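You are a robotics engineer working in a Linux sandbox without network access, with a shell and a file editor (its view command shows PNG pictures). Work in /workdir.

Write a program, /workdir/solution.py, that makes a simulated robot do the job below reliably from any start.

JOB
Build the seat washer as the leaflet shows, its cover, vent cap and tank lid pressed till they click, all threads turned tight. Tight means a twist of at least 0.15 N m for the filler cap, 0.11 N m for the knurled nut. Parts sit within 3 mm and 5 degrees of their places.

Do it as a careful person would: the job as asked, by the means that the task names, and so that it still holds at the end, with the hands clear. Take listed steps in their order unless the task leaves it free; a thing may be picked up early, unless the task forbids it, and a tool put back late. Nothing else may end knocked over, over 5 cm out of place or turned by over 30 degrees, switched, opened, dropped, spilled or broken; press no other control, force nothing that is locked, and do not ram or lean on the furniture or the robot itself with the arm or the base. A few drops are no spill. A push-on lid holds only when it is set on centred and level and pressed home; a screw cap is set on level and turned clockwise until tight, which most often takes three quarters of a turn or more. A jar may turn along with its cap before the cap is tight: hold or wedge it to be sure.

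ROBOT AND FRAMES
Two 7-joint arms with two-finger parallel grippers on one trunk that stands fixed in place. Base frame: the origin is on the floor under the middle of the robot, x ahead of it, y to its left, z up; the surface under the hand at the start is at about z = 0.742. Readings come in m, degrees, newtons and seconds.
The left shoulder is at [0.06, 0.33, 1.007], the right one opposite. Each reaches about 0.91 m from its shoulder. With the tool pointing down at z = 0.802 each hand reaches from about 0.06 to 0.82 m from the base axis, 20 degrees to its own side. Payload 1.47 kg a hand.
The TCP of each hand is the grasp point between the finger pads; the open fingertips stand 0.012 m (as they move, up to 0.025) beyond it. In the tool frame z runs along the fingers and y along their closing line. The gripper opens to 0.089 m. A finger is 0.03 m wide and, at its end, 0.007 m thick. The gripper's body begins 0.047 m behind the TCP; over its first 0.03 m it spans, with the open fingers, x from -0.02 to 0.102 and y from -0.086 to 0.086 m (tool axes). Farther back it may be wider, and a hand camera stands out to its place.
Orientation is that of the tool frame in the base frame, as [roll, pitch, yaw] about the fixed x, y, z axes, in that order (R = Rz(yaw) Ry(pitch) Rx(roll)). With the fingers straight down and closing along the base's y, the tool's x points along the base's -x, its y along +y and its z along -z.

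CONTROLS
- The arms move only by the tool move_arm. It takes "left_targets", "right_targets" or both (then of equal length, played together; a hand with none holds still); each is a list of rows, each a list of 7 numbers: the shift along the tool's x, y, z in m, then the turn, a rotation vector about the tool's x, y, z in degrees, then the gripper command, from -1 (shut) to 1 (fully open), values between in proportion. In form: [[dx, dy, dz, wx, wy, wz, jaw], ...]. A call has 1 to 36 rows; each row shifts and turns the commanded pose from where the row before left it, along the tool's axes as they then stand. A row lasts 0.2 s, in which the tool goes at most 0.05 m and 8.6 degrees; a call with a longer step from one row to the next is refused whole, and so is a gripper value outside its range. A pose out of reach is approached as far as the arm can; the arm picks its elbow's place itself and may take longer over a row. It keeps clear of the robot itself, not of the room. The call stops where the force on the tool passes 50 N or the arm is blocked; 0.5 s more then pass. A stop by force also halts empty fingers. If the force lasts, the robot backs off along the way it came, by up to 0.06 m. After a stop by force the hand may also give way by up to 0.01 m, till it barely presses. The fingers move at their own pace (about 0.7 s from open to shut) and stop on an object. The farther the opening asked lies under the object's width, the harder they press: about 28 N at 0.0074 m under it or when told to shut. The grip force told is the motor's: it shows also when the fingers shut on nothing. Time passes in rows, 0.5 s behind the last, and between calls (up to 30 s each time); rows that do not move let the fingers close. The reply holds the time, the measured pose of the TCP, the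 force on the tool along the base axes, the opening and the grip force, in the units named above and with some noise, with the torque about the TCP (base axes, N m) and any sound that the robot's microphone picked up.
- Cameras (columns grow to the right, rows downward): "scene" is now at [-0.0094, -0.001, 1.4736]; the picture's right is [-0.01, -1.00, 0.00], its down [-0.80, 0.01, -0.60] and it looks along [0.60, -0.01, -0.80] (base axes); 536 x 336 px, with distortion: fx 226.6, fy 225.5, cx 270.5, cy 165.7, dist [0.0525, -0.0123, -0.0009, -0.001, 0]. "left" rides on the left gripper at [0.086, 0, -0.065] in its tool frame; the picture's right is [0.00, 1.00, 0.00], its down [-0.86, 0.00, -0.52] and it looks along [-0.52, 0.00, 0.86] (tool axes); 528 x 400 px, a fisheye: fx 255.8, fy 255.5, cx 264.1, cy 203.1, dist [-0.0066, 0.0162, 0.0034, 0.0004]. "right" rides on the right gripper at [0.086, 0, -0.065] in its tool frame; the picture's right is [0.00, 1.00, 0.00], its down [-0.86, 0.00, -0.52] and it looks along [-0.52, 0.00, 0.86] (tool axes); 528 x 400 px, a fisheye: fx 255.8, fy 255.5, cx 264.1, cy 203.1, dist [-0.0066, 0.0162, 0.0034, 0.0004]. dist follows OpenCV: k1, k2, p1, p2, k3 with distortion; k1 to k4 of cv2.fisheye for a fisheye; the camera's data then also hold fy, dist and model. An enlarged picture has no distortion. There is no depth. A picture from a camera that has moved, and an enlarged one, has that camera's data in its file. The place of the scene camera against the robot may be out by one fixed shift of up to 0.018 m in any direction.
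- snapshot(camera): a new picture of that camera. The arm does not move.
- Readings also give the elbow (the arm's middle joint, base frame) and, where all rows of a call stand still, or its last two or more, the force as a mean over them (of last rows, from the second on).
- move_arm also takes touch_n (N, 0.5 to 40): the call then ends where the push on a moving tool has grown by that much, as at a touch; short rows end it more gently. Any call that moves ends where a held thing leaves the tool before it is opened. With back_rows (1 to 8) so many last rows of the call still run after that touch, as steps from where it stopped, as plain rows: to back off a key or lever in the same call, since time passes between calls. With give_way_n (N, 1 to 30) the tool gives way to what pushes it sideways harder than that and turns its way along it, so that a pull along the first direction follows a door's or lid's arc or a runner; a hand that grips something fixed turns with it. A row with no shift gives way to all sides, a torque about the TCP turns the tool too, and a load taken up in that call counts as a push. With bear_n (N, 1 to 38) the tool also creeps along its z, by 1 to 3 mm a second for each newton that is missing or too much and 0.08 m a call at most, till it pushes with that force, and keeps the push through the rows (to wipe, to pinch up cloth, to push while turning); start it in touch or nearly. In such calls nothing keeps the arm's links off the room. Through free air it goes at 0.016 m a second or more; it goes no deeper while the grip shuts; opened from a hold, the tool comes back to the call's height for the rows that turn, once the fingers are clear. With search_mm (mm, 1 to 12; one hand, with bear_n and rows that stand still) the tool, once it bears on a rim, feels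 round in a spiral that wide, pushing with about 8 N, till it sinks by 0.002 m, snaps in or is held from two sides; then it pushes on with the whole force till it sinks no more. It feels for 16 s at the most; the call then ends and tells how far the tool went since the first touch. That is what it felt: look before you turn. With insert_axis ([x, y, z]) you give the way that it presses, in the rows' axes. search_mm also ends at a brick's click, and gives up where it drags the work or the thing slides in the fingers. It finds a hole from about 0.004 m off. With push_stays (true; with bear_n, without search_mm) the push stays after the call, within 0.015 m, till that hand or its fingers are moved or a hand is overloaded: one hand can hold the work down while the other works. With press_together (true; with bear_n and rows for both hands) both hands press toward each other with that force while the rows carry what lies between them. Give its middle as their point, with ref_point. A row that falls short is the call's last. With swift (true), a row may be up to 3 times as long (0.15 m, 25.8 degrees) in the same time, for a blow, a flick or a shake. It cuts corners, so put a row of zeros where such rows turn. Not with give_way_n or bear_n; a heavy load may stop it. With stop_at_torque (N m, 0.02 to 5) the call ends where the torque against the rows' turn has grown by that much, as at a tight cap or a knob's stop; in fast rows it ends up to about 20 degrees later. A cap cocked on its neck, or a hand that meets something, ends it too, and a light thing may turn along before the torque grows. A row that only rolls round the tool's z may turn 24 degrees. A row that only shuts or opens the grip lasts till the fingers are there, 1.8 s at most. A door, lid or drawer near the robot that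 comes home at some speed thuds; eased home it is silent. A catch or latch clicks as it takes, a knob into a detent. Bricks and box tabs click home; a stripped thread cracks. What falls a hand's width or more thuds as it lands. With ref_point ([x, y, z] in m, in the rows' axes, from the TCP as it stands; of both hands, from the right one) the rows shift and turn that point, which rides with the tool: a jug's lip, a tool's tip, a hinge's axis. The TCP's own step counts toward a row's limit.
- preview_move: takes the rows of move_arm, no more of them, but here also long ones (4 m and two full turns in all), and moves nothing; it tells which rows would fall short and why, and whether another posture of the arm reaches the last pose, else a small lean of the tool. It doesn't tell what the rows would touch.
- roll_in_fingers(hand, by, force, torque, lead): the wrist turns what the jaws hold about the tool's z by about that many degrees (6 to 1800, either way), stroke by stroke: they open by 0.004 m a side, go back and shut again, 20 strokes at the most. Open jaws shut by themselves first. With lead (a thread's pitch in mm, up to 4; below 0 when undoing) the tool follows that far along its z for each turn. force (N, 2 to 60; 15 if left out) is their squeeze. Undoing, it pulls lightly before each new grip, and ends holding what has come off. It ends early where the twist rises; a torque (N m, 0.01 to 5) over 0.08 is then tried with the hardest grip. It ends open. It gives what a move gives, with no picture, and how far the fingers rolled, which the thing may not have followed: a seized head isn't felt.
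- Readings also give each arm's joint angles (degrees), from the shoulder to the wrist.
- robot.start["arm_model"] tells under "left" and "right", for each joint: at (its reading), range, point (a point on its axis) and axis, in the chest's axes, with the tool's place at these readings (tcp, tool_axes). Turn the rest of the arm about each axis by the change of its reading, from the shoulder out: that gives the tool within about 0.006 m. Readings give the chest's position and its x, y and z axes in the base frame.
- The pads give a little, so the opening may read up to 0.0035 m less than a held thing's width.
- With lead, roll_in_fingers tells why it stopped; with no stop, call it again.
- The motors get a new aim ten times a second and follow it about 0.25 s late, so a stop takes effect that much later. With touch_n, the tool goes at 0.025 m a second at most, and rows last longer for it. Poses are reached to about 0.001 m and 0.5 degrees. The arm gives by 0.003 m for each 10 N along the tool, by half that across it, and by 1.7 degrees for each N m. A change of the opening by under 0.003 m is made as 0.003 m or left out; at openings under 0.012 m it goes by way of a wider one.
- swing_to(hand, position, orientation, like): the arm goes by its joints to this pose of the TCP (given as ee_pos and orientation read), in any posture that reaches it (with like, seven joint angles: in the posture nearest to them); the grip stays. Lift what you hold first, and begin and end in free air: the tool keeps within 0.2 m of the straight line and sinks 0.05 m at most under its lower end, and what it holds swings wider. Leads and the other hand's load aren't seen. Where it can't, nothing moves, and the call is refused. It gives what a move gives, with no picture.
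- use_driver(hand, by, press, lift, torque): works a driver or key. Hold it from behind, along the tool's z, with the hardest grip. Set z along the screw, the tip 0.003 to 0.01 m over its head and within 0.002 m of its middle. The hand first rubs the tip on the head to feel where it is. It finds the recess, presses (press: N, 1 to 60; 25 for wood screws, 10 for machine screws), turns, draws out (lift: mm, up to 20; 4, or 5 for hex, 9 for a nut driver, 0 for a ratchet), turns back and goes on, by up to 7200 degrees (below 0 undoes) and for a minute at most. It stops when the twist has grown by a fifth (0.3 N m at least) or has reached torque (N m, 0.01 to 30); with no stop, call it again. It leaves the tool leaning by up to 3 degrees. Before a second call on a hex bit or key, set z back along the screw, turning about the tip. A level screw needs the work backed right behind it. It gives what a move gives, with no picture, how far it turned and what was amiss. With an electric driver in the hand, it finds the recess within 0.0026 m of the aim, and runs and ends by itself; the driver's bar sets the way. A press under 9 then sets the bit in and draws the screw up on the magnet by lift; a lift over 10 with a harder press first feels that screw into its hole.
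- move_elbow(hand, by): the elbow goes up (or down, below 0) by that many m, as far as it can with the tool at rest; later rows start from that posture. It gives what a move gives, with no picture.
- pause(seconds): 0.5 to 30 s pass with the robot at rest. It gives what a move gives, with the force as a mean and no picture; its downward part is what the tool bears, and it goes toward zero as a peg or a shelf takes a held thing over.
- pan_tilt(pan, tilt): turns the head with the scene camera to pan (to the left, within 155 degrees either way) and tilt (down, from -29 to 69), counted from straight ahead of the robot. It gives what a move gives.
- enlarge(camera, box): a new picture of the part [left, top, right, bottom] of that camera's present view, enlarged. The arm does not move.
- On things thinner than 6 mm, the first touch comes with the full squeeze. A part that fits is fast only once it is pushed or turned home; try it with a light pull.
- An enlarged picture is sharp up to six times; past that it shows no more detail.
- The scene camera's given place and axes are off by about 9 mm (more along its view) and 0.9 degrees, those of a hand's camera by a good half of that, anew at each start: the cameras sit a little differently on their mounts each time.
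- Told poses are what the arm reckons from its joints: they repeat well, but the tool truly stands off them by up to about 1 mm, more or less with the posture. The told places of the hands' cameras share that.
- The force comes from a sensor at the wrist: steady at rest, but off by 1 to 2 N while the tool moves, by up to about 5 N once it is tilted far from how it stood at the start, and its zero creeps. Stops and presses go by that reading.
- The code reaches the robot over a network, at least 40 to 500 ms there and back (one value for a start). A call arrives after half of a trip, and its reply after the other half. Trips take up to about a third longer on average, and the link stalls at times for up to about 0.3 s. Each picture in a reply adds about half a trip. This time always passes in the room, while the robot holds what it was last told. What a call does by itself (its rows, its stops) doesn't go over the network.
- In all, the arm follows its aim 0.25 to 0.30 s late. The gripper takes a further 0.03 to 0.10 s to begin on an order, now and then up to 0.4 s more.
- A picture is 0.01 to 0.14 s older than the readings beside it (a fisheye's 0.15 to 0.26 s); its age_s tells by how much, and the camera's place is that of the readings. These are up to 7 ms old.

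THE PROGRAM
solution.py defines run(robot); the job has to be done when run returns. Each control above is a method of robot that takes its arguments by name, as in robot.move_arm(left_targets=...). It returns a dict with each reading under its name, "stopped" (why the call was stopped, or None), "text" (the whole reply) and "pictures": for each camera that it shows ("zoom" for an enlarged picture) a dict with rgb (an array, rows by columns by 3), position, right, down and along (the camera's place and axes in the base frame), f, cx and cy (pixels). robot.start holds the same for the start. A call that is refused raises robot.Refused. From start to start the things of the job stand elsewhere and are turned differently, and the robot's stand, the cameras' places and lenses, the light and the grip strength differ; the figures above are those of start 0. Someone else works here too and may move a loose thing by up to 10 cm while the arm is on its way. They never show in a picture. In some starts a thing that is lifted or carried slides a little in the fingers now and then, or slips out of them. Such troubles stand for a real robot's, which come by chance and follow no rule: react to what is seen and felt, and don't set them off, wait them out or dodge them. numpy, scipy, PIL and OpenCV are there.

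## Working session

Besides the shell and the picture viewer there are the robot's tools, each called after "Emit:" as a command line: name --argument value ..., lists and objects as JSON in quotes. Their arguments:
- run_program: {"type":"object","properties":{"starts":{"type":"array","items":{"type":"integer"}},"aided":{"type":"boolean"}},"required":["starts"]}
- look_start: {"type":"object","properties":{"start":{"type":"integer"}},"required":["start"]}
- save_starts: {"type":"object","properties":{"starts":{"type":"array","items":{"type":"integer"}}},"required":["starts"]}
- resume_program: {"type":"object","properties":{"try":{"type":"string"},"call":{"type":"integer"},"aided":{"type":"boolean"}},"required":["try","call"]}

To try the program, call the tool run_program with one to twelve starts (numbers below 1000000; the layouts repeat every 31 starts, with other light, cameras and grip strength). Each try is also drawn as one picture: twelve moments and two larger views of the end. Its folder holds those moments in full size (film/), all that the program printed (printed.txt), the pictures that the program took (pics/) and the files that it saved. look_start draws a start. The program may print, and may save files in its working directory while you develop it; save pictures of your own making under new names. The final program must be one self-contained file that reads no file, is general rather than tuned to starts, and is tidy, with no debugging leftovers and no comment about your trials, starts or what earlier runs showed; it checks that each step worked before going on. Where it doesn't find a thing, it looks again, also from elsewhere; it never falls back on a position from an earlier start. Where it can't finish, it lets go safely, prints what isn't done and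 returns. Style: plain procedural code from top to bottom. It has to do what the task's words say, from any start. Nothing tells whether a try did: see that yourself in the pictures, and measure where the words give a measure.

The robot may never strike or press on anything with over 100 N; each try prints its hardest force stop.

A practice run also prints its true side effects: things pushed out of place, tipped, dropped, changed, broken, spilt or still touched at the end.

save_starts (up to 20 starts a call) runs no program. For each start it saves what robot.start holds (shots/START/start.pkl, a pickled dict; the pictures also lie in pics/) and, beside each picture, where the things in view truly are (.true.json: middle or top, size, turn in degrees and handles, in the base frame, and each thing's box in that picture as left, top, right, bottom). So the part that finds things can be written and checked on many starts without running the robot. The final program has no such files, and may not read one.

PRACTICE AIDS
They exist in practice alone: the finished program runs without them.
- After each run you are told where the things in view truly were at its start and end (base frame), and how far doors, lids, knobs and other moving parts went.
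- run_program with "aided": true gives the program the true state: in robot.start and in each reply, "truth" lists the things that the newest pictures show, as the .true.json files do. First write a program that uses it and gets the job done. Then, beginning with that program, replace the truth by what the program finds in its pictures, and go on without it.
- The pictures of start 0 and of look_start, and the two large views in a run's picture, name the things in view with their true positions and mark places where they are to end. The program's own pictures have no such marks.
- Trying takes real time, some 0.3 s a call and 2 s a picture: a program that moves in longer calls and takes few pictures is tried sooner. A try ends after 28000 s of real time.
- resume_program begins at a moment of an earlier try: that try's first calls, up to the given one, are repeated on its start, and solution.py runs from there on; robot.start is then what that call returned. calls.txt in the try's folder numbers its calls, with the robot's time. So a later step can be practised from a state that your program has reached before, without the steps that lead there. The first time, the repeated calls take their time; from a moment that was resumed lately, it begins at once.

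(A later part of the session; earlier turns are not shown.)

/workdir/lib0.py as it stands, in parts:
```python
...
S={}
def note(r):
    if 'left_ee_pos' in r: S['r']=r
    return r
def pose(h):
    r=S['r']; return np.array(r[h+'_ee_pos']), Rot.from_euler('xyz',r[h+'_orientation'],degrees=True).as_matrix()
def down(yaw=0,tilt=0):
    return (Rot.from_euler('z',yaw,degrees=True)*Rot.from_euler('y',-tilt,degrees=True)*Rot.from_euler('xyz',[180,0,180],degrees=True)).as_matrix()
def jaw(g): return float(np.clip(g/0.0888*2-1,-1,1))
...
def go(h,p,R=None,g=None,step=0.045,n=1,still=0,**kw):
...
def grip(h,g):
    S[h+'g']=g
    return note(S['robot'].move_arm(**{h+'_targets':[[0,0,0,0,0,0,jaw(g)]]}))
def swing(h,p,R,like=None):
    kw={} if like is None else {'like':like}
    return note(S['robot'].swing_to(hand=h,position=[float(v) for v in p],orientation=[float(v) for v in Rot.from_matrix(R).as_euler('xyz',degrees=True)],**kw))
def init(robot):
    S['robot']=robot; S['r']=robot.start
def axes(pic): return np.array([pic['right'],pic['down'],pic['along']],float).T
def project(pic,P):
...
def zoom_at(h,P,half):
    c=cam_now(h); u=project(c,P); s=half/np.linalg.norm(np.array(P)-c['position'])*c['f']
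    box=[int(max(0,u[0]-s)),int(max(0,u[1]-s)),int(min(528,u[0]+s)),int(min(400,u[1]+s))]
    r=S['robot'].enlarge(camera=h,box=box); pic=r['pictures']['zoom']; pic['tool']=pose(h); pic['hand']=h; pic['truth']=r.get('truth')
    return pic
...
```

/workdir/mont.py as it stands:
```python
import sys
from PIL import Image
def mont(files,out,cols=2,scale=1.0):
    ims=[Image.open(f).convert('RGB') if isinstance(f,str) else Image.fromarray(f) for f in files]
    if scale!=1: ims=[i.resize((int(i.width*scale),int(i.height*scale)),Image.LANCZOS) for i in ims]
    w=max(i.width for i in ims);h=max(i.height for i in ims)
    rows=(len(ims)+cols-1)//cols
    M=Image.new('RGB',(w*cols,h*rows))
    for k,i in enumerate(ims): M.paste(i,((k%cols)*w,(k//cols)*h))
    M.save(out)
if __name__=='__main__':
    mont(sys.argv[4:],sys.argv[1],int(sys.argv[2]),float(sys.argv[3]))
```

Emit:
run_program --starts '[0]'

```text
start 0: the program ran to its end; ended at 69 s after 56 calls; force stops 0; side effects: none; picture: runs/007_start0/film.png
truly, at the start (base frame, m): washer base middle [0.586, -0.073, 0.766], turned -87.0 degrees; tank seal middle [0.382, -0.011, 0.746], turned -57.0 degrees; tank seal middle [0.521, 0.136, 0.746], turned -7.0 degrees; clean tank middle [0.648, 0.149, 0.799], turned 78.0 degrees; strainer middle [0.7, 0.02, 0.753], turned -45.0 degrees; waste tank middle [0.664, -0.361, 0.79], turned 71.0 degrees; float middle [0.462, -0.286, 0.751], turned -85.0 degrees; motor boot middle [0.453, 0.106, 0.76], turned 82.0 degrees; motor middle [0.463, -0.093, 0.782], turned 117.0 degrees; impeller middle [0.462, 0.031, 0.748], turned 106.0 degrees; foam filter middle [0.396, -0.238, 0.751], turned -7.0 degrees; brush nozzle middle [0.39, -0.122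, 0.786], turned 82.0 degrees; filler cap middle [0.594, 0.249, 0.754], turned -25.0 degrees; tank lid middle [0.54, -0.373, 0.756], turned -117.0 degrees; knurled nut middle [0.415, 0.21, 0.748], turned 31.0 degrees; motor cover middle [0.458, -0.165, 0.794], turned -95.0 degrees
truly, at the end (base frame, m): washer base middle [0.586, -0.073, 0.766], turned -87.0 degrees; tank seal middle [0.382, -0.011, 0.746], turned -57.0 degrees; tank seal middle [0.521, 0.136, 0.746], turned -7.0 degrees; clean tank middle [0.648, 0.149, 0.799], turned 78.0 degrees; strainer middle [0.7, 0.02, 0.753], turned -45.0 degrees; waste tank middle [0.664, -0.361, 0.79], turned 71.0 degrees; float middle [0.462, -0.286, 0.751], turned -85.0 degrees; motor boot middle [0.453, 0.106, 0.76], turned 82.0 degrees; motor middle [0.463, -0.093, 0.782], turned 117.0 degrees; impeller middle [0.462, 0.031, 0.748], turned 106.0 degrees; foam filter middle [0.396, -0.238, 0.751], turned -7.0 degrees; brush nozzle middle [0.39, -0.122, 0.786], turned 82.0 degrees; filler cap middle [0.594, 0.249, 0.754], turned -25.0 degrees; tank lid middle [0.54, -0.373, 0.756], turned -117.0 degrees; knurled nut middle [0.415, 0.21, 0.748], turned 31.0 degrees; motor cover middle [0.458, -0.165, 0.794], turned -95.0 degrees
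.7, 71.0, -158.6]
+.0003 14.1 [0.4999, -0.0699, 0.9999] [180.0, 0.1, 180.0] [87.8, 13.4, -62.9, 103.2, 12.6, 70.9, -158.6]
+.0003 15.0 [0.4999, -0.0699, 1.0] [180.0, 0.1, 180.0] [87.8, 13.5, -62.9, 103.2, 12.6, 70.9, -158.6]
+.0003 16.0 [0.4999, -0.0689, 1.0001] [180.0, 0.1, 180.0] [87.7, 13.6, -62.7, 103.0, 12.7, 71.0, -158.5]
(0, 0, array([ 0.5631, -0.073 ,  0.9845])) 17.8 [0.5634, -0.0727, 0.9847] [180.0, 0.1, 180.0] [71.9, 28.2, -57.2, 90.2, 24.2, 74.9, -168.5]
(0, 30, array([ 0.6735, -0.073 ,  0.9672])) 20.7 [0.6214, -0.0733, 0.9742] [-179.8, -16.1, 179.9] [32.3, 58.9, -39.9, 29.4, 37.6, 113.0, -165.1]
(45, 15, array([ 0.6096, -0.0494,  0.9832])) 23.9 [0.6097, -0.0547, 0.9817] [179.9, -14.6, -142.3] [12.2, 67.7, 87.0, 27.7, -75.5, 122.8, -175.8]
(90, 0, array([ 0.586 , -0.0959,  0.9845])) 26.6 [0.6049, -0.0616, 0.9817] [178.9, -12.1, -133.2] [0.9, 75.2, 109.9, 47.3, -90.0, 126.5, -175.3]
(90, 30, array([0.586 , 0.0145, 0.9672])) 28.3 [0.6048, -0.0616, 0.9817] [178.9, -12.1, -133.2] [0.8, 75.2, 109.9, 47.3, -90.0, 126.5, -175.3]
(-60, 15, array([ 0.6027, -0.102 ,  0.9832])) 33.2 [0.6026, -0.1018, 0.9838] [180.0, -14.9, 120.1] [-23.4, 87.5, 120.8, 75.3, -80.6, 114.2, -62.1]
(-120, 15, array([ 0.5693, -0.102 ,  0.9832])) 36.9 [0.5689, -0.1019, 0.9829] [179.9, -15.0, 60.0] [-35.9, 92.0, 120.5, 102.5, -87.0, 105.2, 6.7]
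(-170, 10, array([ 0.5715, -0.0756,  0.9853])) 40.4 [0.5714, -0.076, 0.9851] [180.0, -10.0, 10.2] [-27.5, 83.3, 116.1, 96.1, -89.1, 110.0, 58.6]
(0, 0, array([ 0.5631, -0.073 ,  0.9845])) 48.9 [0.5629, -0.0731, 0.9831] [179.8, -0.1, -179.9] [63.3, 44.1, -44.7, 60.9, 29.2, 85.3, -154.7]
(0, 30, array([ 0.6735, -0.073 ,  0.9672])) 51.5 [0.5834, -0.074, 0.9813] [-180.0, -5.9, -179.9] [46.7, 57.7, -37.7, 30.9, 34.2, 101.8, -151.2]
(-45, 15, array([ 0.6096, -0.0966,  0.9832])) 53.2 [0.5836, -0.0745, 0.9824] [179.9, -6.0, 179.0] [42.6, 62.0, -35.4, 20.9, 34.4, 105.8, -149.8]
(-90, 0, array([ 0.586 , -0.0501,  0.9845])) 57.2 [0.586, -0.0593, 0.9812] [-178.7, -2.7, 126.2] [10.7, 71.2, 98.5, 44.1, -80.8, 111.8, -175.7]
(-90, 30, array([ 0.586 , -0.1605,  0.9672])) 59.7 [0.5858, -0.0592, 0.9804] [-178.7, -2.7, 126.2] [11.5, 74.9, 107.6, 44.2, -90.0, 115.6, -175.4]
(60, 15, array([ 0.6027, -0.044 ,  0.9832])) 64.8 [0.6031, -0.0438, 0.9836] [179.9, -14.8, -120.2] [0.4, 80.5, 114.4, 52.3, -83.0, 108.7, -61.6]
(120, 15, array([ 0.5693, -0.044 ,  0.9832])) 68.5 [0.5689, -0.0446, 0.9824] [-179.9, -15.2, -60.0] [-14.5, 84.9, 114.2, 86.1, -89.8, 99.7, 12.4]
```

```bash
cd /workdir; cat runs/007_start0/printed.txt | head -12; python3 - <<'E'
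import pickle,numpy as np
from mont import mont
o=pickle.load(open('runs/007_start0/out.pkl','rb'))
mont([v['rgb'] for v in o[1::2][:6]],'v.png',3,1)
E
```

```text
go 3.9 [0.5002, -0.0702, 1.0009] [-179.8, 0.1, 180.0] [86.6, 13.3, -61.6, 102.8, 12.1, 71.2, -158.3]
zero 5.0 [0.4999, -0.07, 1.0001] [180.0, 0.1, 180.0] [86.8, 13.0, -61.6, 103.2, 12.0, 70.9, -158.2]
zero 6.2 [0.4999, -0.07, 1.0002] [180.0, 0.1, 180.0] [86.8, 13.0, -61.6, 103.2, 12.0, 70.9, -158.2]
+.135 8.4 [0.5006, 0.0636, 1.001] [180.0, 0.1, 180.0] [79.4, 32.4, -52.9, 79.9, 25.6, 80.1, -153.4]
-.135 10.6 [0.4999, -0.0688, 0.9999] [180.0, 0.1, 180.0] [87.8, 13.6, -62.9, 103.0, 12.7, 71.0, -158.6]
pause 12.3 [0.4999, -0.0688, 0.9999] [180.0, 0.1, 180.0] [87.8, 13.6, -62.9, 103.0, 12.7, 71.0, -158.6]
+.0003 14.1 [0.4999, -0.0699, 0.9999] [180.0, 0.1, 180.0] [87.8, 13.4, -62.9, 103.2, 12.6, 70.9, -158.6]
+.0003 15.0 [0.4999, -0.0699, 1.0] [180.0, 0.1, 180.0] [87.8, 13.5, -62.9, 103.2, 12.6, 70.9, -158.6]
+.0003 16.0 [0.4999, -0.0689, 1.0001] [180.0, 0.1, 180.0] [87.7, 13.6, -62.7, 103.0, 12.7, 71.0, -158.5]
(0, 0, array([ 0.5631, -0.073 ,  0.9845])) 17.8 [0.5634, -0.0727, 0.9847] [180.0, 0.1, 180.0] [71.9, 28.2, -57.2, 90.2, 24.2, 74.9, -168.5]
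(0, 30, array([ 0.6735, -0.073 ,  0.9672])) 20.7 [0.6214, -0.0733, 0.9742] [-179.8, -16.1, 179.9] [32.3, 58.9, -39.9, 29.4, 37.6, 113.0, -165.1]
(45, 15, array([ 0.6096, -0.0494,  0.9832])) 23.9 [0.6097, -0.0547, 0.9817] [179.9, -14.6, -142.3] [12.2, 67.7, 87.0, 27.7, -75.5, 122.8, -175.8]
```

View /workdir/v.png

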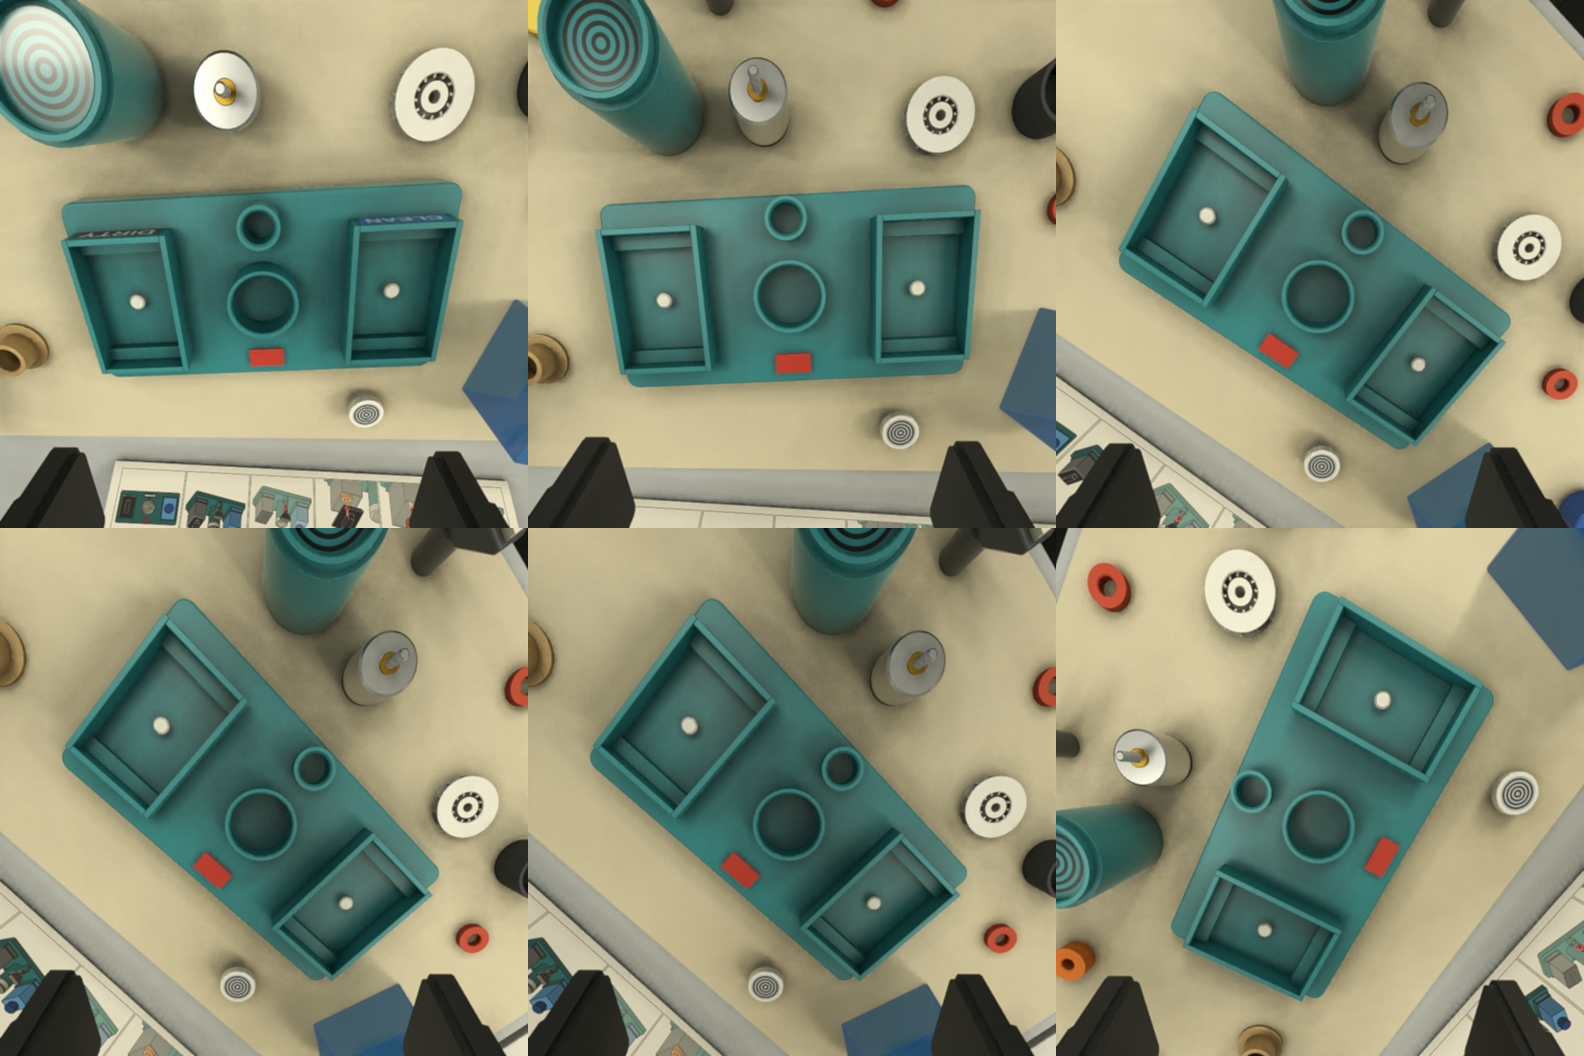

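```bash
cd /workdir
cat > ba.py <<'E'
from lib0 import *
from scipy.optimize import least_squares
import itertools
def rays(pic,uv):
    uv=np.asarray(uv,float)
    x=(uv[...,0]-pic['cx'])/pic['f']; y=(uv[...,1]-pic['cy'])/pic.get('fy',pic['f'])
    if pic.get('model')=='fisheye':
        d=np.hypot(x,y)+1e-12;t=d.copy();k=pic['dist']
        for _ in range(8): t=d/(1+k[0]*t**2+k[1]*t**4+k[2]*t**6+k[3]*t**8)
        v=np.stack([x/d*np.sin(t),y/d*np.sin(t),np.cos(t)],-1)
    else: v=np.stack([x,y,np.ones_like(x)],-1)
    return v/np.linalg.norm(v,axis=-1,keepdims=True)
def ortho_axes(pic):
    u,_,vt=np.linalg.svd(axes(pic)); return u@vt
def corrected(pic,c):
    A=ortho_axes(pic); p=dict(pic); p['position']=pic['position']+A@c[:3]; B=A@Rot.from_rotvec(c[3:]).as_matrix()
    p['right'],p['down'],p['along']=B.T; return p
if __name__=='__main__':
  o=pickle.load(open('runs/007_start0/out.pkl','rb'))
  for h in ('right','left'):
    for p in o:
        if p['hand']==h and 'model' in p:
            t,R=p['tool']; print(np.round(R.T@(p['position']-t)*1000,2), np.round(R.T@p['along'],4), np.round(R.T@p['right'],4))
E
python3 ba.py
python3 - <<'E'
import pickle,numpy as np
from scipy.spatial.transform import Rotation as Rot
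np.set_printoptions(precision=4,suppress=True,linewidth=150)
def fk(m,q):
    R=np.eye(3);t=np.zeros(3);pts=[];axs=[]
    for p,a,q0,qi in zip(m['point'],m['axis'],m['at'],q):
        p=np.array(p);a=np.array(a);pts.append(R@p+t);axs.append(R@a)
        Ri=Rot.from_rotvec(a/np.linalg.norm(a)*(qi-q0),degrees=True).as_matrix()
        t=t+R@(p-Ri@p);R=R@Ri
    return R@m['tcp']+t,R@np.array(m['tool_axes']).T,np.array(pts),np.array(axs)
for s in (0,1):
  d=pickle.load(open(f'/workdir/shots/{s}/start.pkl','rb'))
  for h in ('left','right'):
    p,R,pts,axs=fk(d['arm_model'][h],np.zeros(7)); print(h,p,R.ravel()); 
    if s==0: print(np.c_[pts,axs])
E
```

```text
[ 85.99  -0.3  -64.05] [-0.5173 -0.0006  0.8558] [0.0001 1.     0.0008]
[ 85.78  -0.54 -64.23] [-0.5179  0.0008  0.8554] [ 0.0008  1.     -0.0004]
[ 86.14  -0.43 -64.26] [-0.5171 -0.0005  0.8559] [0.0005 1.     0.0008]
[ 86.26  -0.57 -64.27] [-0.5179 -0.0007  0.8555] [0.0003 1.     0.0011]
[ 86.16  -0.5  -64.19] [-0.5179 -0.0006  0.8555] [0.0006 1.0001 0.0011]
[ 85.65   0.46 -64.44] [-0.5173  0.0011  0.8558] [ 0.0006  1.     -0.001 ]
[ 86.03   0.65 -64.22] [-0.5161 -0.0002  0.8565] [-0.0001  1.0001  0.0002]
[ 86.66   0.25 -64.02] [-0.5168  0.0002  0.8562] [-0.0004  1.     -0.0006]
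[ 86.11   0.48 -64.85] [-0.5185  0.0004  0.8551] [ 0.0005  1.     -0.0003]
[ 86.39   0.74 -64.56] [-0.5172 -0.0002  0.8559] [-0.0001  1.      0.0003]
[ 85.9    0.64 -64.17] [-0.516   0.0003  0.8566] [0.0009 1.     0.0002]
[ 86.86  -0.04 -64.6 ] [-0.5172  0.0002  0.8559] [0.0006 1.     0.0002]
[ 86.71   0.33 -64.81] [-0.5172  0.0004  0.8559] [ 0.0006  0.9999 -0.    ]
[ 85.74   0.11 -64.54] [-0.5167  0.0002  0.8562] [ 0.0001  1.     -0.0003]
[ 85.81  -0.69 -64.87] [-0.5171 -0.0007  0.856 ] [-0.0003  1.      0.0006]
left [-0.0411  0.33    0.8823] [-1.      0.0001 -0.     -0.0001 -1.     -0.0001 -0.     -0.0001  1.    ]
[[ 0.06    0.33    0.      0.      0.     -1.    ]
 [ 0.06    0.33    0.     -0.0001  1.      0.    ]
 [ 0.06    0.33    0.293   0.0001  0.     -1.    ]
 [ 0.1125  0.3301  0.293  -0.      1.     -0.    ]
 [ 0.035   0.3301  0.6355  0.0001  0.0001 -1.    ]
 [ 0.035   0.3301  0.6355 -0.0002  0.9999 -0.    ]
 [-0.0411  0.3301  0.7325  0.      0.0001 -1.    ]]
right [-0.041  -0.3301  0.8823] [-1.     -0.0001 -0.      0.0001 -1.     -0.0002 -0.     -0.0002  1.    ]
[[ 0.06   -0.33    0.      0.      0.      1.    ]
 [ 0.06   -0.33    0.     -0.      1.      0.    ]
 [ 0.0601 -0.33    0.293   0.0001  0.      1.    ]
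 [ 0.1126 -0.33    0.293   0.      1.      0.0001]
 [ 0.0351 -0.33    0.6354  0.0001 -0.0001  1.    ]
 [ 0.0351 -0.33    0.6354  0.0001  1.      0.0001]
 [-0.0409 -0.3301  0.7325 -0.     -0.0002  1.    ]]
left [-0.0411  0.33    0.8823] [-1.      0.0001  0.     -0.0001 -1.     -0.0001  0.     -0.0001  1.    ]
right [-0.041  -0.3299  0.8822] [-1.      0.0001  0.0001 -0.0001 -1.     -0.0001  0.0001 -0.0001  1.    ]
```

```bash
cd /workdir; cat > ba2.py <<'E'
from ba import *
o=pickle.load(open('runs/007_start0/out.pkl','rb'))
sift=cv2.SIFT_create(contrastThreshold=0.02)
for h in ('right','left'):
  for kind in ('zoom','fish'):
    P=[p for p in o if p['hand']==h and ('model' in p)==(kind=='fish')]
    F=[]
    for p in P:
        g=cv2.cvtColor(p['rgb'],cv2.COLOR_RGB2GRAY); k,d=sift.detectAndCompute(g,None)
        F.append((rays(p,np.array([q.pt for q in k])-0.25),d))
    M=[]
    for i,j in itertools.combinations(range(len(P)),2):
        if np.linalg.norm(P[i]['position']-P[j]['position'])<0.03: continue
        for a,b in cv2.BFMatcher().knnMatch(F[i][1],F[j][1],k=2):
            if a.distance<0.7*b.distance: M.append((i,j,*F[i][0][a.queryIdx],*F[j][0][a.trainIdx]))
    M=np.array(M);I=M[:,0].astype(int);J=M[:,1].astype(int)
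    A=np.array([ortho_axes(p) for p in P]);C=np.array([p['position'] for p in P])
    def res(c):
        B=A@Rot.from_rotvec(c[3:]).as_matrix();T=C+A@c[:3]
        u=np.einsum('nij,nj->ni',B[I],M[:,2:5]);v=np.einsum('nij,nj->ni',B[J],M[:,5:8]);b=T[J]-T[I]
        n1=np.cross(b,u);n2=np.cross(b,v)
        return (n1*v).sum(1)/np.sqrt((n1**2).sum(1)+(n2**2).sum(1))*1000
    c=np.zeros(6)
    for s in (10,3,1,0.7): c=least_squares(res,c,loss='cauchy',f_scale=s,x_scale=0.01).x
    r=res(c);print(h,kind,len(M),(abs(r)<2).sum(),np.median(abs(r)),c[:3]*1000,np.degrees(c[3:]))
E
python3 ba2.py
```

```text
right zoom 1154 348 11.62090167772698 [  1.4592   3.8667 -13.9707] [-0.4086  0.1552 -1.5704]
right fish 3345 1812 1.5148438615627695 [3.0667 0.6473 3.0927] [-0.5566 -0.233  -0.7114]
left zoom 891 335 5.685128602040538 [ 2.9393  0.3882 18.1463] [ 0.3735 -0.183   1.8346]
left fish 2258 1402 1.2128503704702884 [ 3.6531  5.1954 -2.7968] [ 0.4765 -0.1288  1.3068]
```

```bash
cd /workdir; cat > edge0.py <<'E'
from ba import *
from scipy.ndimage import map_coordinates, gaussian_filter
def ring(r,z,c=(0,0),n=40):
    a=(np.arange(n)+.5)*2*np.pi/n; P=np.c_[c[0]+r*np.cos(a),c[1]+r*np.sin(a),np.full(n,z)]
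    return np.c_[P,-np.sin(a),np.cos(a),0*a]
def line(a,b,n):
    a=np.array(a,float);b=np.array(b,float);t=(np.arange(n)[:,None]+1)/(n+1);d=(b-a)/np.linalg.norm(b-a)
    return np.c_[a+t*(b-a),np.tile(d,(n,1))]
def rect(c,hx,hy,z,n=10,cut=0):
    x,y=c
    return np.vstack([line((x-hx+cut,y+s*hy,z),(x+hx-cut,y+s*hy,z),n) for s in(-1,1)]+[line((x+s*hx,y-hy+cut,z),(x+s*hx,y+hy-cut,z),n) for s in(-1,1)])
def sdf(solids,P):
    d=np.full(P.shape[:-1],1e9)
    for s in solids:
        k,cx,cy,a,b,z0,z1=s[:7]; dz=np.abs(P[...,2]-(z0+z1)/2)-(z1-z0)/2
        x=P[...,0]-cx;y=P[...,1]-cy
        if k=='tube':
            r=np.hypot(x,y); e=np.maximum(r-b,a-r) if a>0 else r-b
        else:
            e=np.maximum(np.abs(x)-a,np.abs(y)-b)
            if k=='frame': e=np.maximum(e,-e-s[7])
        d=np.minimum(d,np.maximum(e,dz))
    return d
def visible(solids,P,cam,u=1.0):
    v=cam-P;v/=np.linalg.norm(v,axis=1,keepdims=True);t=np.full(len(P),0.5*u);ok=np.ones(len(P),bool)
    for _ in range(40):
        d=sdf(solids,P+v*t[:,None]);ok&=d>-0.15*u;t+=np.maximum(d,0.6*u)
    return ok
def prep(pic):
    if 'img' not in pic: pic['img']=cv2.GaussianBlur(np.sqrt(pic['rgb'].astype(np.float32)+8)*16,(0,0),0.8)
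    return pic['img']
def find_edges(pic,uv,nrm,w):
    img=prep(pic);s=np.arange(-w-1,w+1.01,0.5);tg=nrm[:,::-1]*[1,-1];pr=0
    for o in(-1.5,0,1.5):
        g=(uv[:,None]+nrm[:,None]*s[None,:,None]+o*tg[:,None]).astype(np.float32)
        pr=pr+cv2.remap(img,g[...,0],g[...,1],cv2.INTER_CUBIC,borderMode=cv2.BORDER_REPLICATE)/3
    G=np.linalg.norm(pr[:,2:]-pr[:,:-2],axis=-1);s=s[1:-1]
    pk=(G[:,1:-1]>G[:,:-2])&(G[:,1:-1]>=G[:,2:])
    sc=pk*np.sqrt(G[:,1:-1])*np.exp(-(s[1:-1]/w)**2*1.5);i=sc.argmax(1)+1;k=np.arange(len(uv))
    a,b,c=G[k,i-1],G[k,i],G[k,i+1]
    return s[i]+0.25*(a-c)/(a-2*b+c-1e-9).clip(max=-1e-9),b*(sc.max(1)>0)
def draw(pic,uv,sc=2,col=None):
    im=cv2.resize(pic['rgb'],None,fx=sc,fy=sc,interpolation=cv2.INTER_CUBIC)
    for i,p in enumerate(uv): cv2.circle(im,(int(((p[0]+.5)*sc-.5)*16),int(((p[1]+.5)*sc-.5)*16)),16,(255,0,255) if col is None else col[i],-1,cv2.LINE_AA,4)
    return im
E
cat > fitbase.py <<'E'
from edge0 import *
from mont import mont
o=pickle.load(open('runs/007_start0/out.pkl','rb'))
P=[p for p in o if 'model' not in p]
G=dict(px=95,pix=30,piy=47,pw=4,pz=48,dz=26,wri=22,wro=25.5,wz=46,wy=0,hri=10.5,hro=14.5,hz=46,hy=-52,sx=13,sy=8,syc=52,sz=29,spr=5,spz=36,ly=36,lz=34)
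K=list(G)
def model(g):
    E=[];Sd=[('box',0,0,135,70,0,g['dz'])]
    for s in(-1,1):
        c=(s*g['px'],0)
        E+=[rect(c,g['pix'],g['piy'],g['pz']),rect(c,g['pix']+g['pw'],g['piy']+g['pw'],g['pz']),ring(g['spr'],g['spz'],c,12)]
        for t in(-1,1):
            E.append(line((c[0]-25,t*g['ly'],g['lz']),(c[0]+25,t*g['ly'],g['lz']),6))
        Sd.append(('frame',*c,g['pix']+g['pw'],g['piy']+g['pw'],0,g['pz'],g['pw']))
    E+=[ring(g['wri'],g['wz'],(0,g['wy'])),ring(g['wro'],g['wz'],(0,g['wy'])),ring(g['hri'],g['hz'],(0,g['hy']),20),ring(g['hro'],g['hz'],(0,g['hy']),20),rect((0,g['syc']),g['sx'],g['sy'],g['sz'],4)]
    E+=[rect((0,0),135,70,g['dz'],14,12)]
    Sd+=[('tube',0,g['wy'],g['wri'],g['wro'],0,g['wz']),('tube',0,g['hy'],g['hri'],g['hro'],0,g['hz'])]
    return np.vstack(E),Sd
def world(E,b):
    R=Rot.from_euler('z',b[3]).as_matrix(); return E[:,:3]@R.T/1000+b[:3],E[:,3:]@R.T
b=np.array([0.586,-0.073,0.742,np.radians(-87)])
C=np.zeros((len(P),6));g=np.array([G[k] for k in K],float);g0=g.copy()
def match(w):
    E,Sd=model(dict(zip(K,g)));W,T=world(E,b);M=[]
    for p,c in zip(P,C):
        q=corrected(p,c);cam=(q['position']-b[:3])@Rot.from_euler('z',b[3]).as_matrix()*1000
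        uv=project(q,W);t=project(q,W+T*1e-4)-uv;t/=np.linalg.norm(t,axis=1,keepdims=True);n=t[:,::-1]*[1,-1]
        d,s=find_edges(p,uv,n,w);ok=visible(Sd,E[:,:3],cam)&(s>2)
        M.append((ok,(uv+n*d[:,None])[ok],n[ok]))
    return M
def res1(i,c,W,M): ok,uv,n=M[i];return ((project(corrected(P[i],c),W[ok])-uv)*n).sum(1)
# coarse: spigots and switch by colour
for i,p in enumerate(P):
    im=p['rgb'].astype(float);pts=np.array([[95,0,36,0,0,0],[-95,0,36,0,0,0],[0,52,29,0,0,0]],float);W,_=world(pts,b);uv=project(p,W);ob=[]
    yy,xx=np.mgrid[:im.shape[0],:im.shape[1]]
    for u in uv:
        m=(np.hypot(xx-u[0],yy-u[1])<(22 if len(ob)<2 else 26))&((im[...,0]>150) if len(ob)<2 else (im[...,0]>2*im[...,1]));ob.append([xx[m].mean(),yy[m].mean()])
    C[i]=least_squares(lambda c:np.r_[(project(corrected(p,c),W)-ob).ravel(),c[:3]*200,c[3:]*150],C[i]).x
for it,w in enumerate((6,5,4,3,3,2,2,2)):
    M=match(w)
    def res(x):
        W,_=world(model(dict(zip(K,x[:len(K)])))[0],b);c=x[len(K):].reshape(-1,6)
        return np.concatenate([res1(i,c[i],W,M) for i in range(len(P))]+[(x[:len(K)]-g0)*0.1,c[:,:3].ravel()*100])
    x=least_squares(res,np.r_[g,C.ravel()],loss='cauchy',f_scale=w/4,x_scale='jac',max_nfev=8).x;g=x[:len(K)];C=x[len(K):].reshape(-1,6)
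    print(w,np.median(abs(res(x))))
print(dict(zip(K,np.round(g,2).tolist())));print(np.c_[C[:,:3]*1000,np.degrees(C[:,3:])].round(2))
W,_=world(model(dict(zip(K,g)))[0],b)
mont([draw(P[i],project(corrected(P[i],C[i]),W[M[i][0]]),3)[480:1200,150:1450] for i in(0,1)],'v.png',1)
E
time python3 fitbase.py
```

```text
6 1.1462488277583134
5 0.3376613199527936
4 0.3228756934404305
3 0.2539887281106704
3 0.15683237429937325
2 0.13744269585350175
2 0.13508683184744635
2 0.13305162467440337
{'px': 94.11, 'pix': 30.12, 'piy': 47.03, 'pw': 3.83, 'pz': 45.1, 'dz': 19.6, 'wri': 22.05, 'wro': 25.13, 'wz': 45.03, 'wy': -0.02, 'hri': 10.38, 'hro': 14.11, 'hz': 42.28, 'hy': -52.06, 'sx': -25999111081.27, 'sy': 8.0, 'syc': 52.0, 'sz': 29.0, 'spr': 5.34, 'spz': 27.2, 'ly': 37.38, 'lz': 29.25}
[[ 4.19 -0.76  0.94 -0.43 -0.34 -0.36]
 [ 4.12 -0.91  1.23 -0.57 -0.29 -0.33]
 [ 4.63  0.11  1.35 -0.57 -0.33 -0.41]
 [ 4.82  0.29  1.35 -0.57 -0.36 -0.41]
 [ 4.74  0.29  1.3  -0.57 -0.34 -0.4 ]
 [ 2.71 -1.44  0.84 -0.56 -0.33 -0.41]
 [ 1.69 -0.6   0.98 -0.56 -0.36 -0.41]
 [ 1.9   1.26  1.65 -0.45 -0.41 -0.39]
 [ 2.28  2.32 -4.87  0.45  0.31  0.29]
 [ 1.91  2.41 -5.3   0.35  0.37  0.27]
 [ 2.15  2.34 -4.96  0.39  0.4   0.26]
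 [ 2.88  2.35 -5.6   0.36  0.48  0.21]
 [ 2.75  2.34 -5.52  0.36  0.5   0.19]
 [ 1.69  3.96 -4.85  0.35  0.33  0.16]
 [ 0.39  2.94 -5.44  0.41  0.31  0.12]]/workdir/fitbase.py:27: RuntimeWarning: invalid value encountered in divide
  uv=project(q,W);t=project(q,W+T*1e-4)-uv;t/=np.linalg.norm(t,axis=1,keepdims=True);n=t[:,::-1]*[1,-1]

real	0m20.427s
user	0m28.505s
sys	0m0.492s
```

View /workdir/v.png

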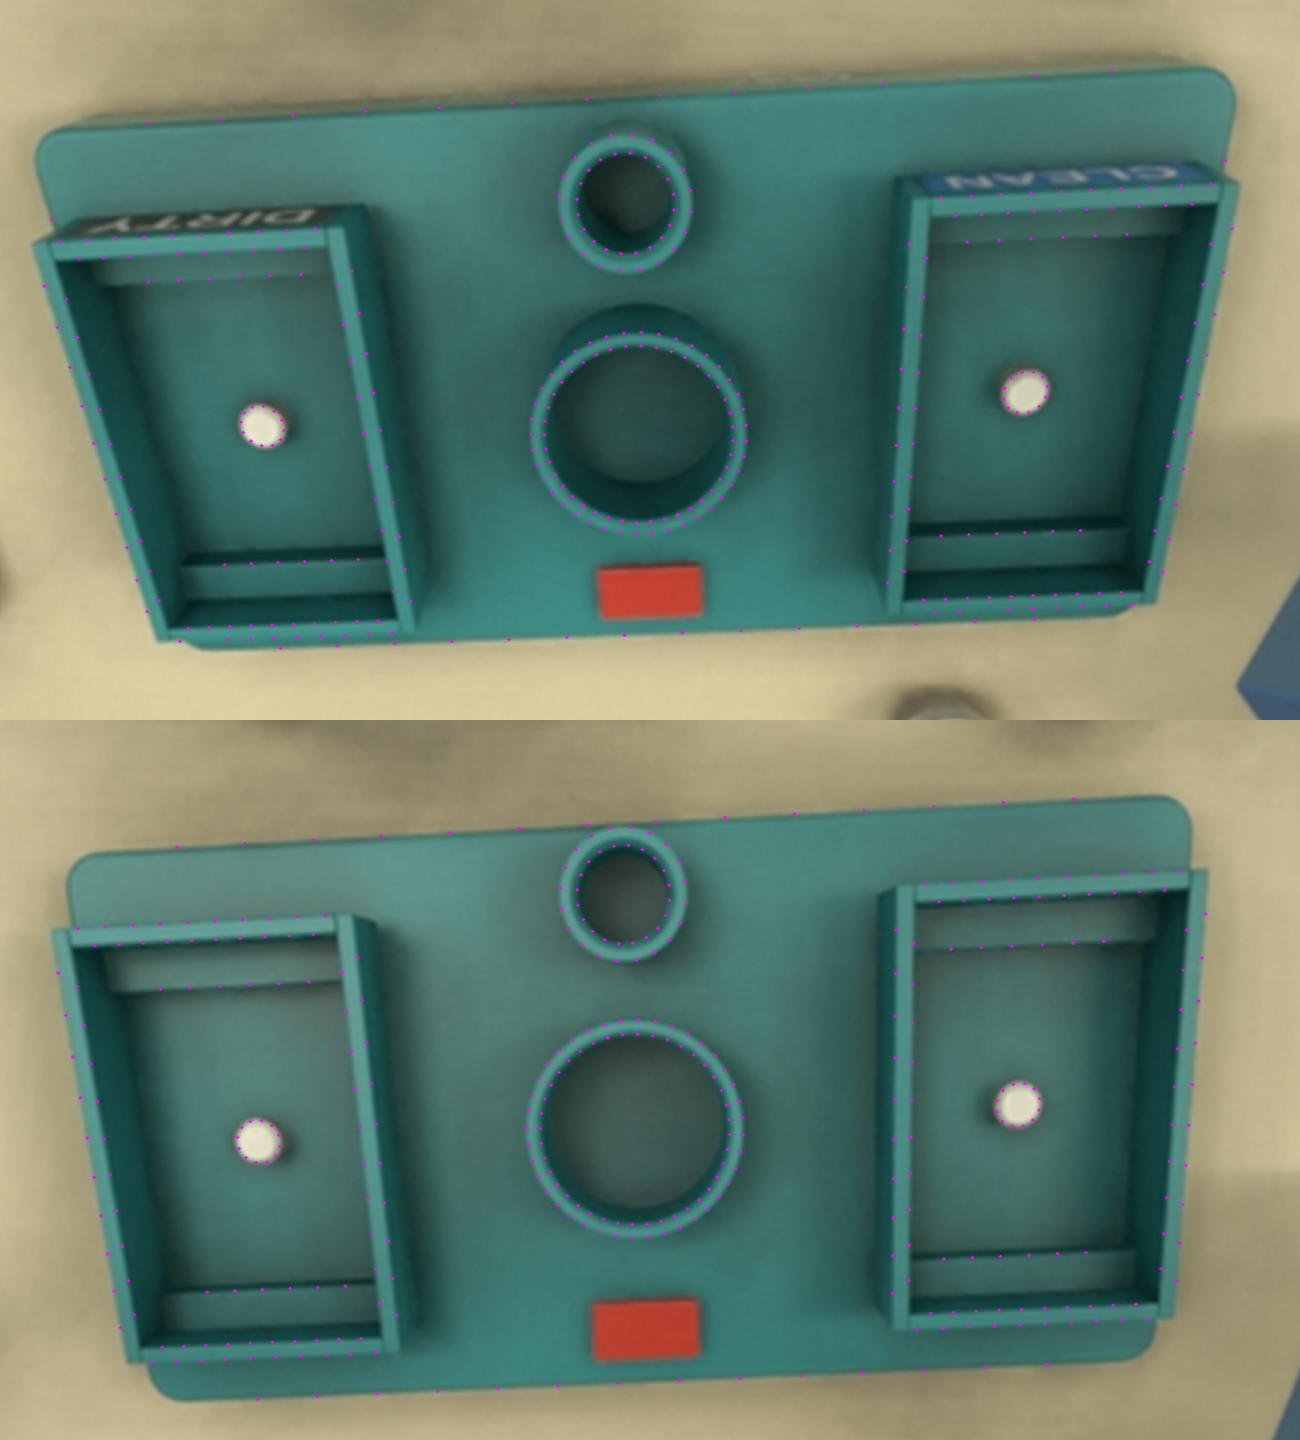

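```bash
cd /workdir; sed -i 's/dz=26/dz=22/; s/wz=46/wz=48/; s/hz=46/hz=45/; s/sz=29/sz=25/; s/spz=36/spz=30/; s/lz=34/lz=32/; s/ly=36/ly=37.5/; s/95,0,36/95,0,30/g; s/0,52,29/0,52,25/' fitbase.py
cat >> fitbase.py <<'E'
H=np.array([p['hand']=='left' for p in P]).astype(int)
def res(x):
    gg=x[:len(K)].copy();gg[K.index('pz')]=48
    bb=x[len(K):len(K)+4];c=x[len(K)+4:len(K)+16].reshape(2,6);e=x[len(K)+16:].reshape(-1,6)
    W,_=world(model(dict(zip(K,gg)))[0],bb)
    return np.concatenate([res1(i,c[H[i]]+e[i],W,M) for i in range(len(P))]+[(x[:len(K)]-g0)*0.1,e[:,:3].ravel()/0.0004*0.5,e[:,3:].ravel()/0.0008*0.5])
x=least_squares(res,np.r_[g,b,C[0],C[-1],C.ravel()*0],loss='soft_l1',f_scale=0.5,x_scale='jac',max_nfev=15).x
print(dict(zip(K,np.round(x[:len(K)],2).tolist())),x[len(K):len(K)+4]);C=x[len(K)+4:].reshape(-1,6);print(np.c_[C[:,:3]*1000,np.degrees(C[:,3:])].round(2))
np.save('cal0.npy',C[:2])
E
time python3 fitbase.py | tail -19
```

```text
 [ 0.13  2.85 -5.7   0.38  0.36  0.13]]
{'px': 94.12, 'pix': 30.12, 'piy': 47.04, 'pw': 3.83, 'pz': 48.0, 'dz': 22.54, 'wri': 22.05, 'wro': 25.14, 'wz': 47.82, 'wy': -0.02, 'hri': 10.47, 'hro': 14.12, 'hz': 44.95, 'hy': -52.06, 'sx': 14.2, 'sy': 13.42, 'syc': 55.79, 'sz': 24.89, 'spr': 5.33, 'spz': 30.09, 'ly': 37.37, 'lz': 32.21} [ 0.5866 -0.0742  0.739  -1.5199]
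[[ 3.19 -0.02  1.3  -0.54 -0.38 -0.31]
 [ 0.99  3.03 -4.9   0.37  0.36  0.3 ]
 [-0.04 -0.58 -0.05  0.04 -0.01  0.02]
 [-0.03 -0.14  0.14 -0.    0.02  0.05]
 [ 0.2   0.02  0.02 -0.01  0.01 -0.01]
 [ 0.29  0.01 -0.08 -0.    0.01 -0.  ]
 [ 0.3   0.01 -0.11 -0.    0.01 -0.  ]
 [-0.34  0.01 -0.02  0.01 -0.01 -0.03]
 [-0.25  0.13 -0.05 -0.01 -0.02 -0.02]
 [-0.1   0.38  0.18 -0.01 -0.03 -0.  ]
 [ 0.01 -0.46  0.34  0.03 -0.04  0.07]
 [-0.22  0.01 -0.06 -0.01 -0.01  0.05]
 [ 0.07 -0.17  0.23  0.01  0.01  0.03]
 [ 1.91  0.45 -0.   -0.02  0.07 -0.01]
 [ 1.78  0.43  0.08 -0.02  0.09 -0.03]
 [-0.5   0.31 -0.12 -0.01 -0.03 -0.04]
 [-0.76 -1.48 -0.85  0.03 -0.02 -0.07]]
real	0m24.485s
user	0m33.939s
sys	0m0.475s
```

```bash
cd /workdir
cat > e.py <<'E'
def sh(h,tag=''):
    r=S['r']; print(tag,r['clock'],r[h+'_ee_pos'],r[h+'_orientation'],r[h+'_finger_gap'],r[h+'_contact_force'],r['stopped'])
def enl(h,box):
    pic=S['robot'].enlarge(camera=h,box=box)['pictures']['zoom']; pic['tool']=pose(h); pic['hand']=h; pic['gap']=S['r'][h+'_finger_gap']; return pic
def run(robot):
    init(robot); out=[]
    go('right',[0.42,-0.12,0.95],down(0),still=2)
    # left camera looks along -y
    R=down(-90,59); 
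    swing('left',np.array([0.42,0.22,0.99])-R@np.array([0.086,0,-0.065]),R)
    for yaw,g in((0,0.0888),(-90,0.0888),(-90,0.03)):
        go('right',[0.42,-0.12,0.95],down(yaw),g=g,still=4)
        p=zoom_at('left',[0.42,-0.12,1.05],0.16); p['other']=pose('right'); out.append(p)
    swing('left',[0.45,0.45,1.0],down(90))
    go('left',[0.45,0.45,0.85],down(90),still=2)
    for g in(0.0888,0.05,0.02):
        grip('left',g); note(robot.pause(seconds=0.5)); sh('left')
        p=enl('left',[100,170,430,400]);out.append(p)
        t,R=p['tool']; print(R.T@(p['position']-t))
    p=enl('left',[200,180,330,310]);out.append(p)
    go('left',[0.34,0.1,0.85],down(90),still=2)
    for g in(0.0888,0.05,0.02):
        go('left',[0.37,0.1,0.775],down(90),g=g,still=3); sh('left')
        r=go('left',[0.37,0.1,0.745],down(90),n=10,touch_n=3); sh('left','touch'); print(r['text'][-400:])
        note(robot.pause(seconds=0.5)); sh('left')
        note(robot.move_arm(left_targets=[[0,0,-0.01,0,0,0,jaw(g)]]+[[0,0,0,0,0,0,jaw(g)]]*2)); sh('left','up10')
    pickle.dump(out,open('out.pkl','wb'))
E
cat lib0.py e.py > solution.py
```

```text
(no output)
```

Emit:
run_program --starts '[0]'

```text
start 0: the program ran to its end; ended at 52 s after 33 calls; force stops 0; side effects: none; picture: runs/008_start0/film.png
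truly, at the start (base frame, m): washer base middle [0.586, -0.073, 0.766], turned -87.0 degrees; tank seal middle [0.382, -0.011, 0.746], turned -57.0 degrees; tank seal middle [0.521, 0.136, 0.746], turned -7.0 degrees; clean tank middle [0.648, 0.149, 0.799], turned 78.0 degrees; strainer middle [0.7, 0.02, 0.753], turned -45.0 degrees; waste tank middle [0.664, -0.361, 0.79], turned 71.0 degrees; float middle [0.462, -0.286, 0.751], turned -85.0 degrees; motor boot middle [0.453, 0.106, 0.76], turned 82.0 degrees; motor middle [0.463, -0.093, 0.782], turned 117.0 degrees; impeller middle [0.462, 0.031, 0.748], turned 106.0 degrees; foam filter middle [0.396, -0.238, 0.751], turned -7.0 degrees; brush nozzle middle [0.39, -0.122, 0.786], turned 82.0 degrees; filler cap middle [0.594, 0.249, 0.754], turned -25.0 degrees; tank lid middle [0.54, -0.373, 0.756], turned -117.0 degrees; knurled nut middle [0.415, 0.21, 0.748], turned 31.0 degrees; motor cover middle [0.458, -0.165, 0.794], turned -95.0 degrees
truly, at the end (base frame, m): washer base middle [0.586, -0.073, 0.766], turned -87.0 degrees; tank seal middle [0.382, -0.011, 0.746], turned -57.0 degrees; tank seal middle [0.521, 0.136, 0.746], turned -7.0 degrees; clean tank middle [0.648, 0.149, 0.799], turned 78.0 degrees; strainer middle [0.7, 0.02, 0.753], turned -45.0 degrees; waste tank middle [0.664, -0.361, 0.79], turned 71.0 degrees; float middle [0.462, -0.286, 0.751], turned -85.0 degrees; motor boot middle [0.453, 0.106, 0.76], turned 82.0 degrees; motor middle [0.463, -0.093, 0.782], turned 117.0 degrees; impeller middle [0.462, 0.031, 0.748], turned 106.0 degrees; foam filter middle [0.396, -0.238, 0.751], turned -7.0 degrees; brush nozzle middle [0.39, -0.122, 0.786], turned 82.0 degrees;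 filler cap middle [0.594, 0.249, 0.754], turned -25.0 degrees; tank lid middle [0.54, -0.373, 0.756], turned -117.0 degrees; knurled nut middle [0.415, 0.21, 0.748], turned 31.0 degrees; motor cover middle [0.458, -0.165, 0.794], turned -95.0 degrees
stopped in row 9 (left hand): the force on the tool changed by as much as was asked; the commanded pose now lies on the row's line, as far along as the tool got
2.6]
right_elbow: [0.0869, -0.36, 1.3021]
left joints allow a turn about the tool's z of: [170.0, -210.0]
chest position: [0.0002, 0.0001, 1.0071]
chest axes: [[1.0, 0.0, 0.0], [0.0, 1.0, 0.0], [0.0, 0.0, 1.0]]
head pan, tilt: [-0.6, 53.0]
stopped in row 9 (left hand): the force on the tool changed by as much as was asked; the commanded pose now lies on the row's line, as far along as the tool got
 38.0 [0.3703, 0.1, 0.7538] [179.8, -0.2, -89.8] 0.0888 [0.2, 0.4, -0.1] None
up10 39.4 [0.3702, 0.0996, 0.7638] [179.8, -0.2, -89.8] 0.0888 [0.1, 0.1, -0.3] None
 40.9 [0.3698, 0.1, 0.7748] [-179.7, 0.3, -90.4] 0.0501 [0.1, 0.3, -0.4] None
touch 42.8 [0.3701, 0.0998, 0.7645] [179.9, 0.3, -89.9] 0.0501 [-0.5, 0.3, 0.8] stopped in row 5 (left hand): the force on the tool changed by as much as was asked; the commanded pose now lies on the row's line, as far along as the tool got
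2.6]
right_elbow: [0.0869, -0.36, 1.3021]
left joints allow a turn about the tool's z of: [170.0, -210.0]
chest position: [0.0002, 0.0001, 1.0071]
chest axes: [[1.0, 0.0, 0.0], [0.0, 1.0, 0.0], [0.0, 0.0, 1.0]]
head pan, tilt: [-0.6, 53.0]
stopped in row 5 (left hand): the force on the tool changed by as much as was asked; the commanded pose now lies on the row's line, as far along as the tool got
 44.0 [0.3703, 0.0999, 0.7645] [179.8, 0.3, -89.9] 0.0501 [-0.4, 0.2, 0.4] None
up10 45.4 [0.3694, 0.1005, 0.7744] [179.8, 0.3, -89.9] 0.0501 [0.2, -0.2, -0.1] None
 46.9 [0.3704, 0.0993, 0.7744] [-179.7, -0.2, -89.9] 0.0199 [0.2, 0.5, -0.2] None
touch 48.6 [0.3706, 0.0998, 0.767] [-179.7, -0.2, -89.9] 0.0199 [0.1, 0.2, 0.6] stopped in row 5 (left hand): the force on the tool changed by as much as was asked; the commanded pose now lies on the row's line, as far along as the tool got
2.6]
right_elbow: [0.0869, -0.36, 1.3021]
left joints allow a turn about the tool's z of: [170.0, -210.0]
chest position: [0.0002, 0.0001, 1.0071]
chest axes: [[1.0, 0.0, 0.0], [0.0, 1.0, 0.0], [0.0, 0.0, 1.0]]
head pan, tilt: [-0.6, 53.0]
stopped in row 5 (left hand): the force on the tool changed by as much as was asked; the commanded pose now lies on the row's line, as far along as the tool got
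 49.9 [0.3705, 0.0998, 0.767] [-179.7, -0.2, -89.9] 0.0199 [0.3, 0.0, 0.4] None
up10 51.4 [0.3701, 0.0997, 0.7763] [-179.7, -0.2, -89.9] 0.0199 [0.0, 0.2, -0.2] None
```

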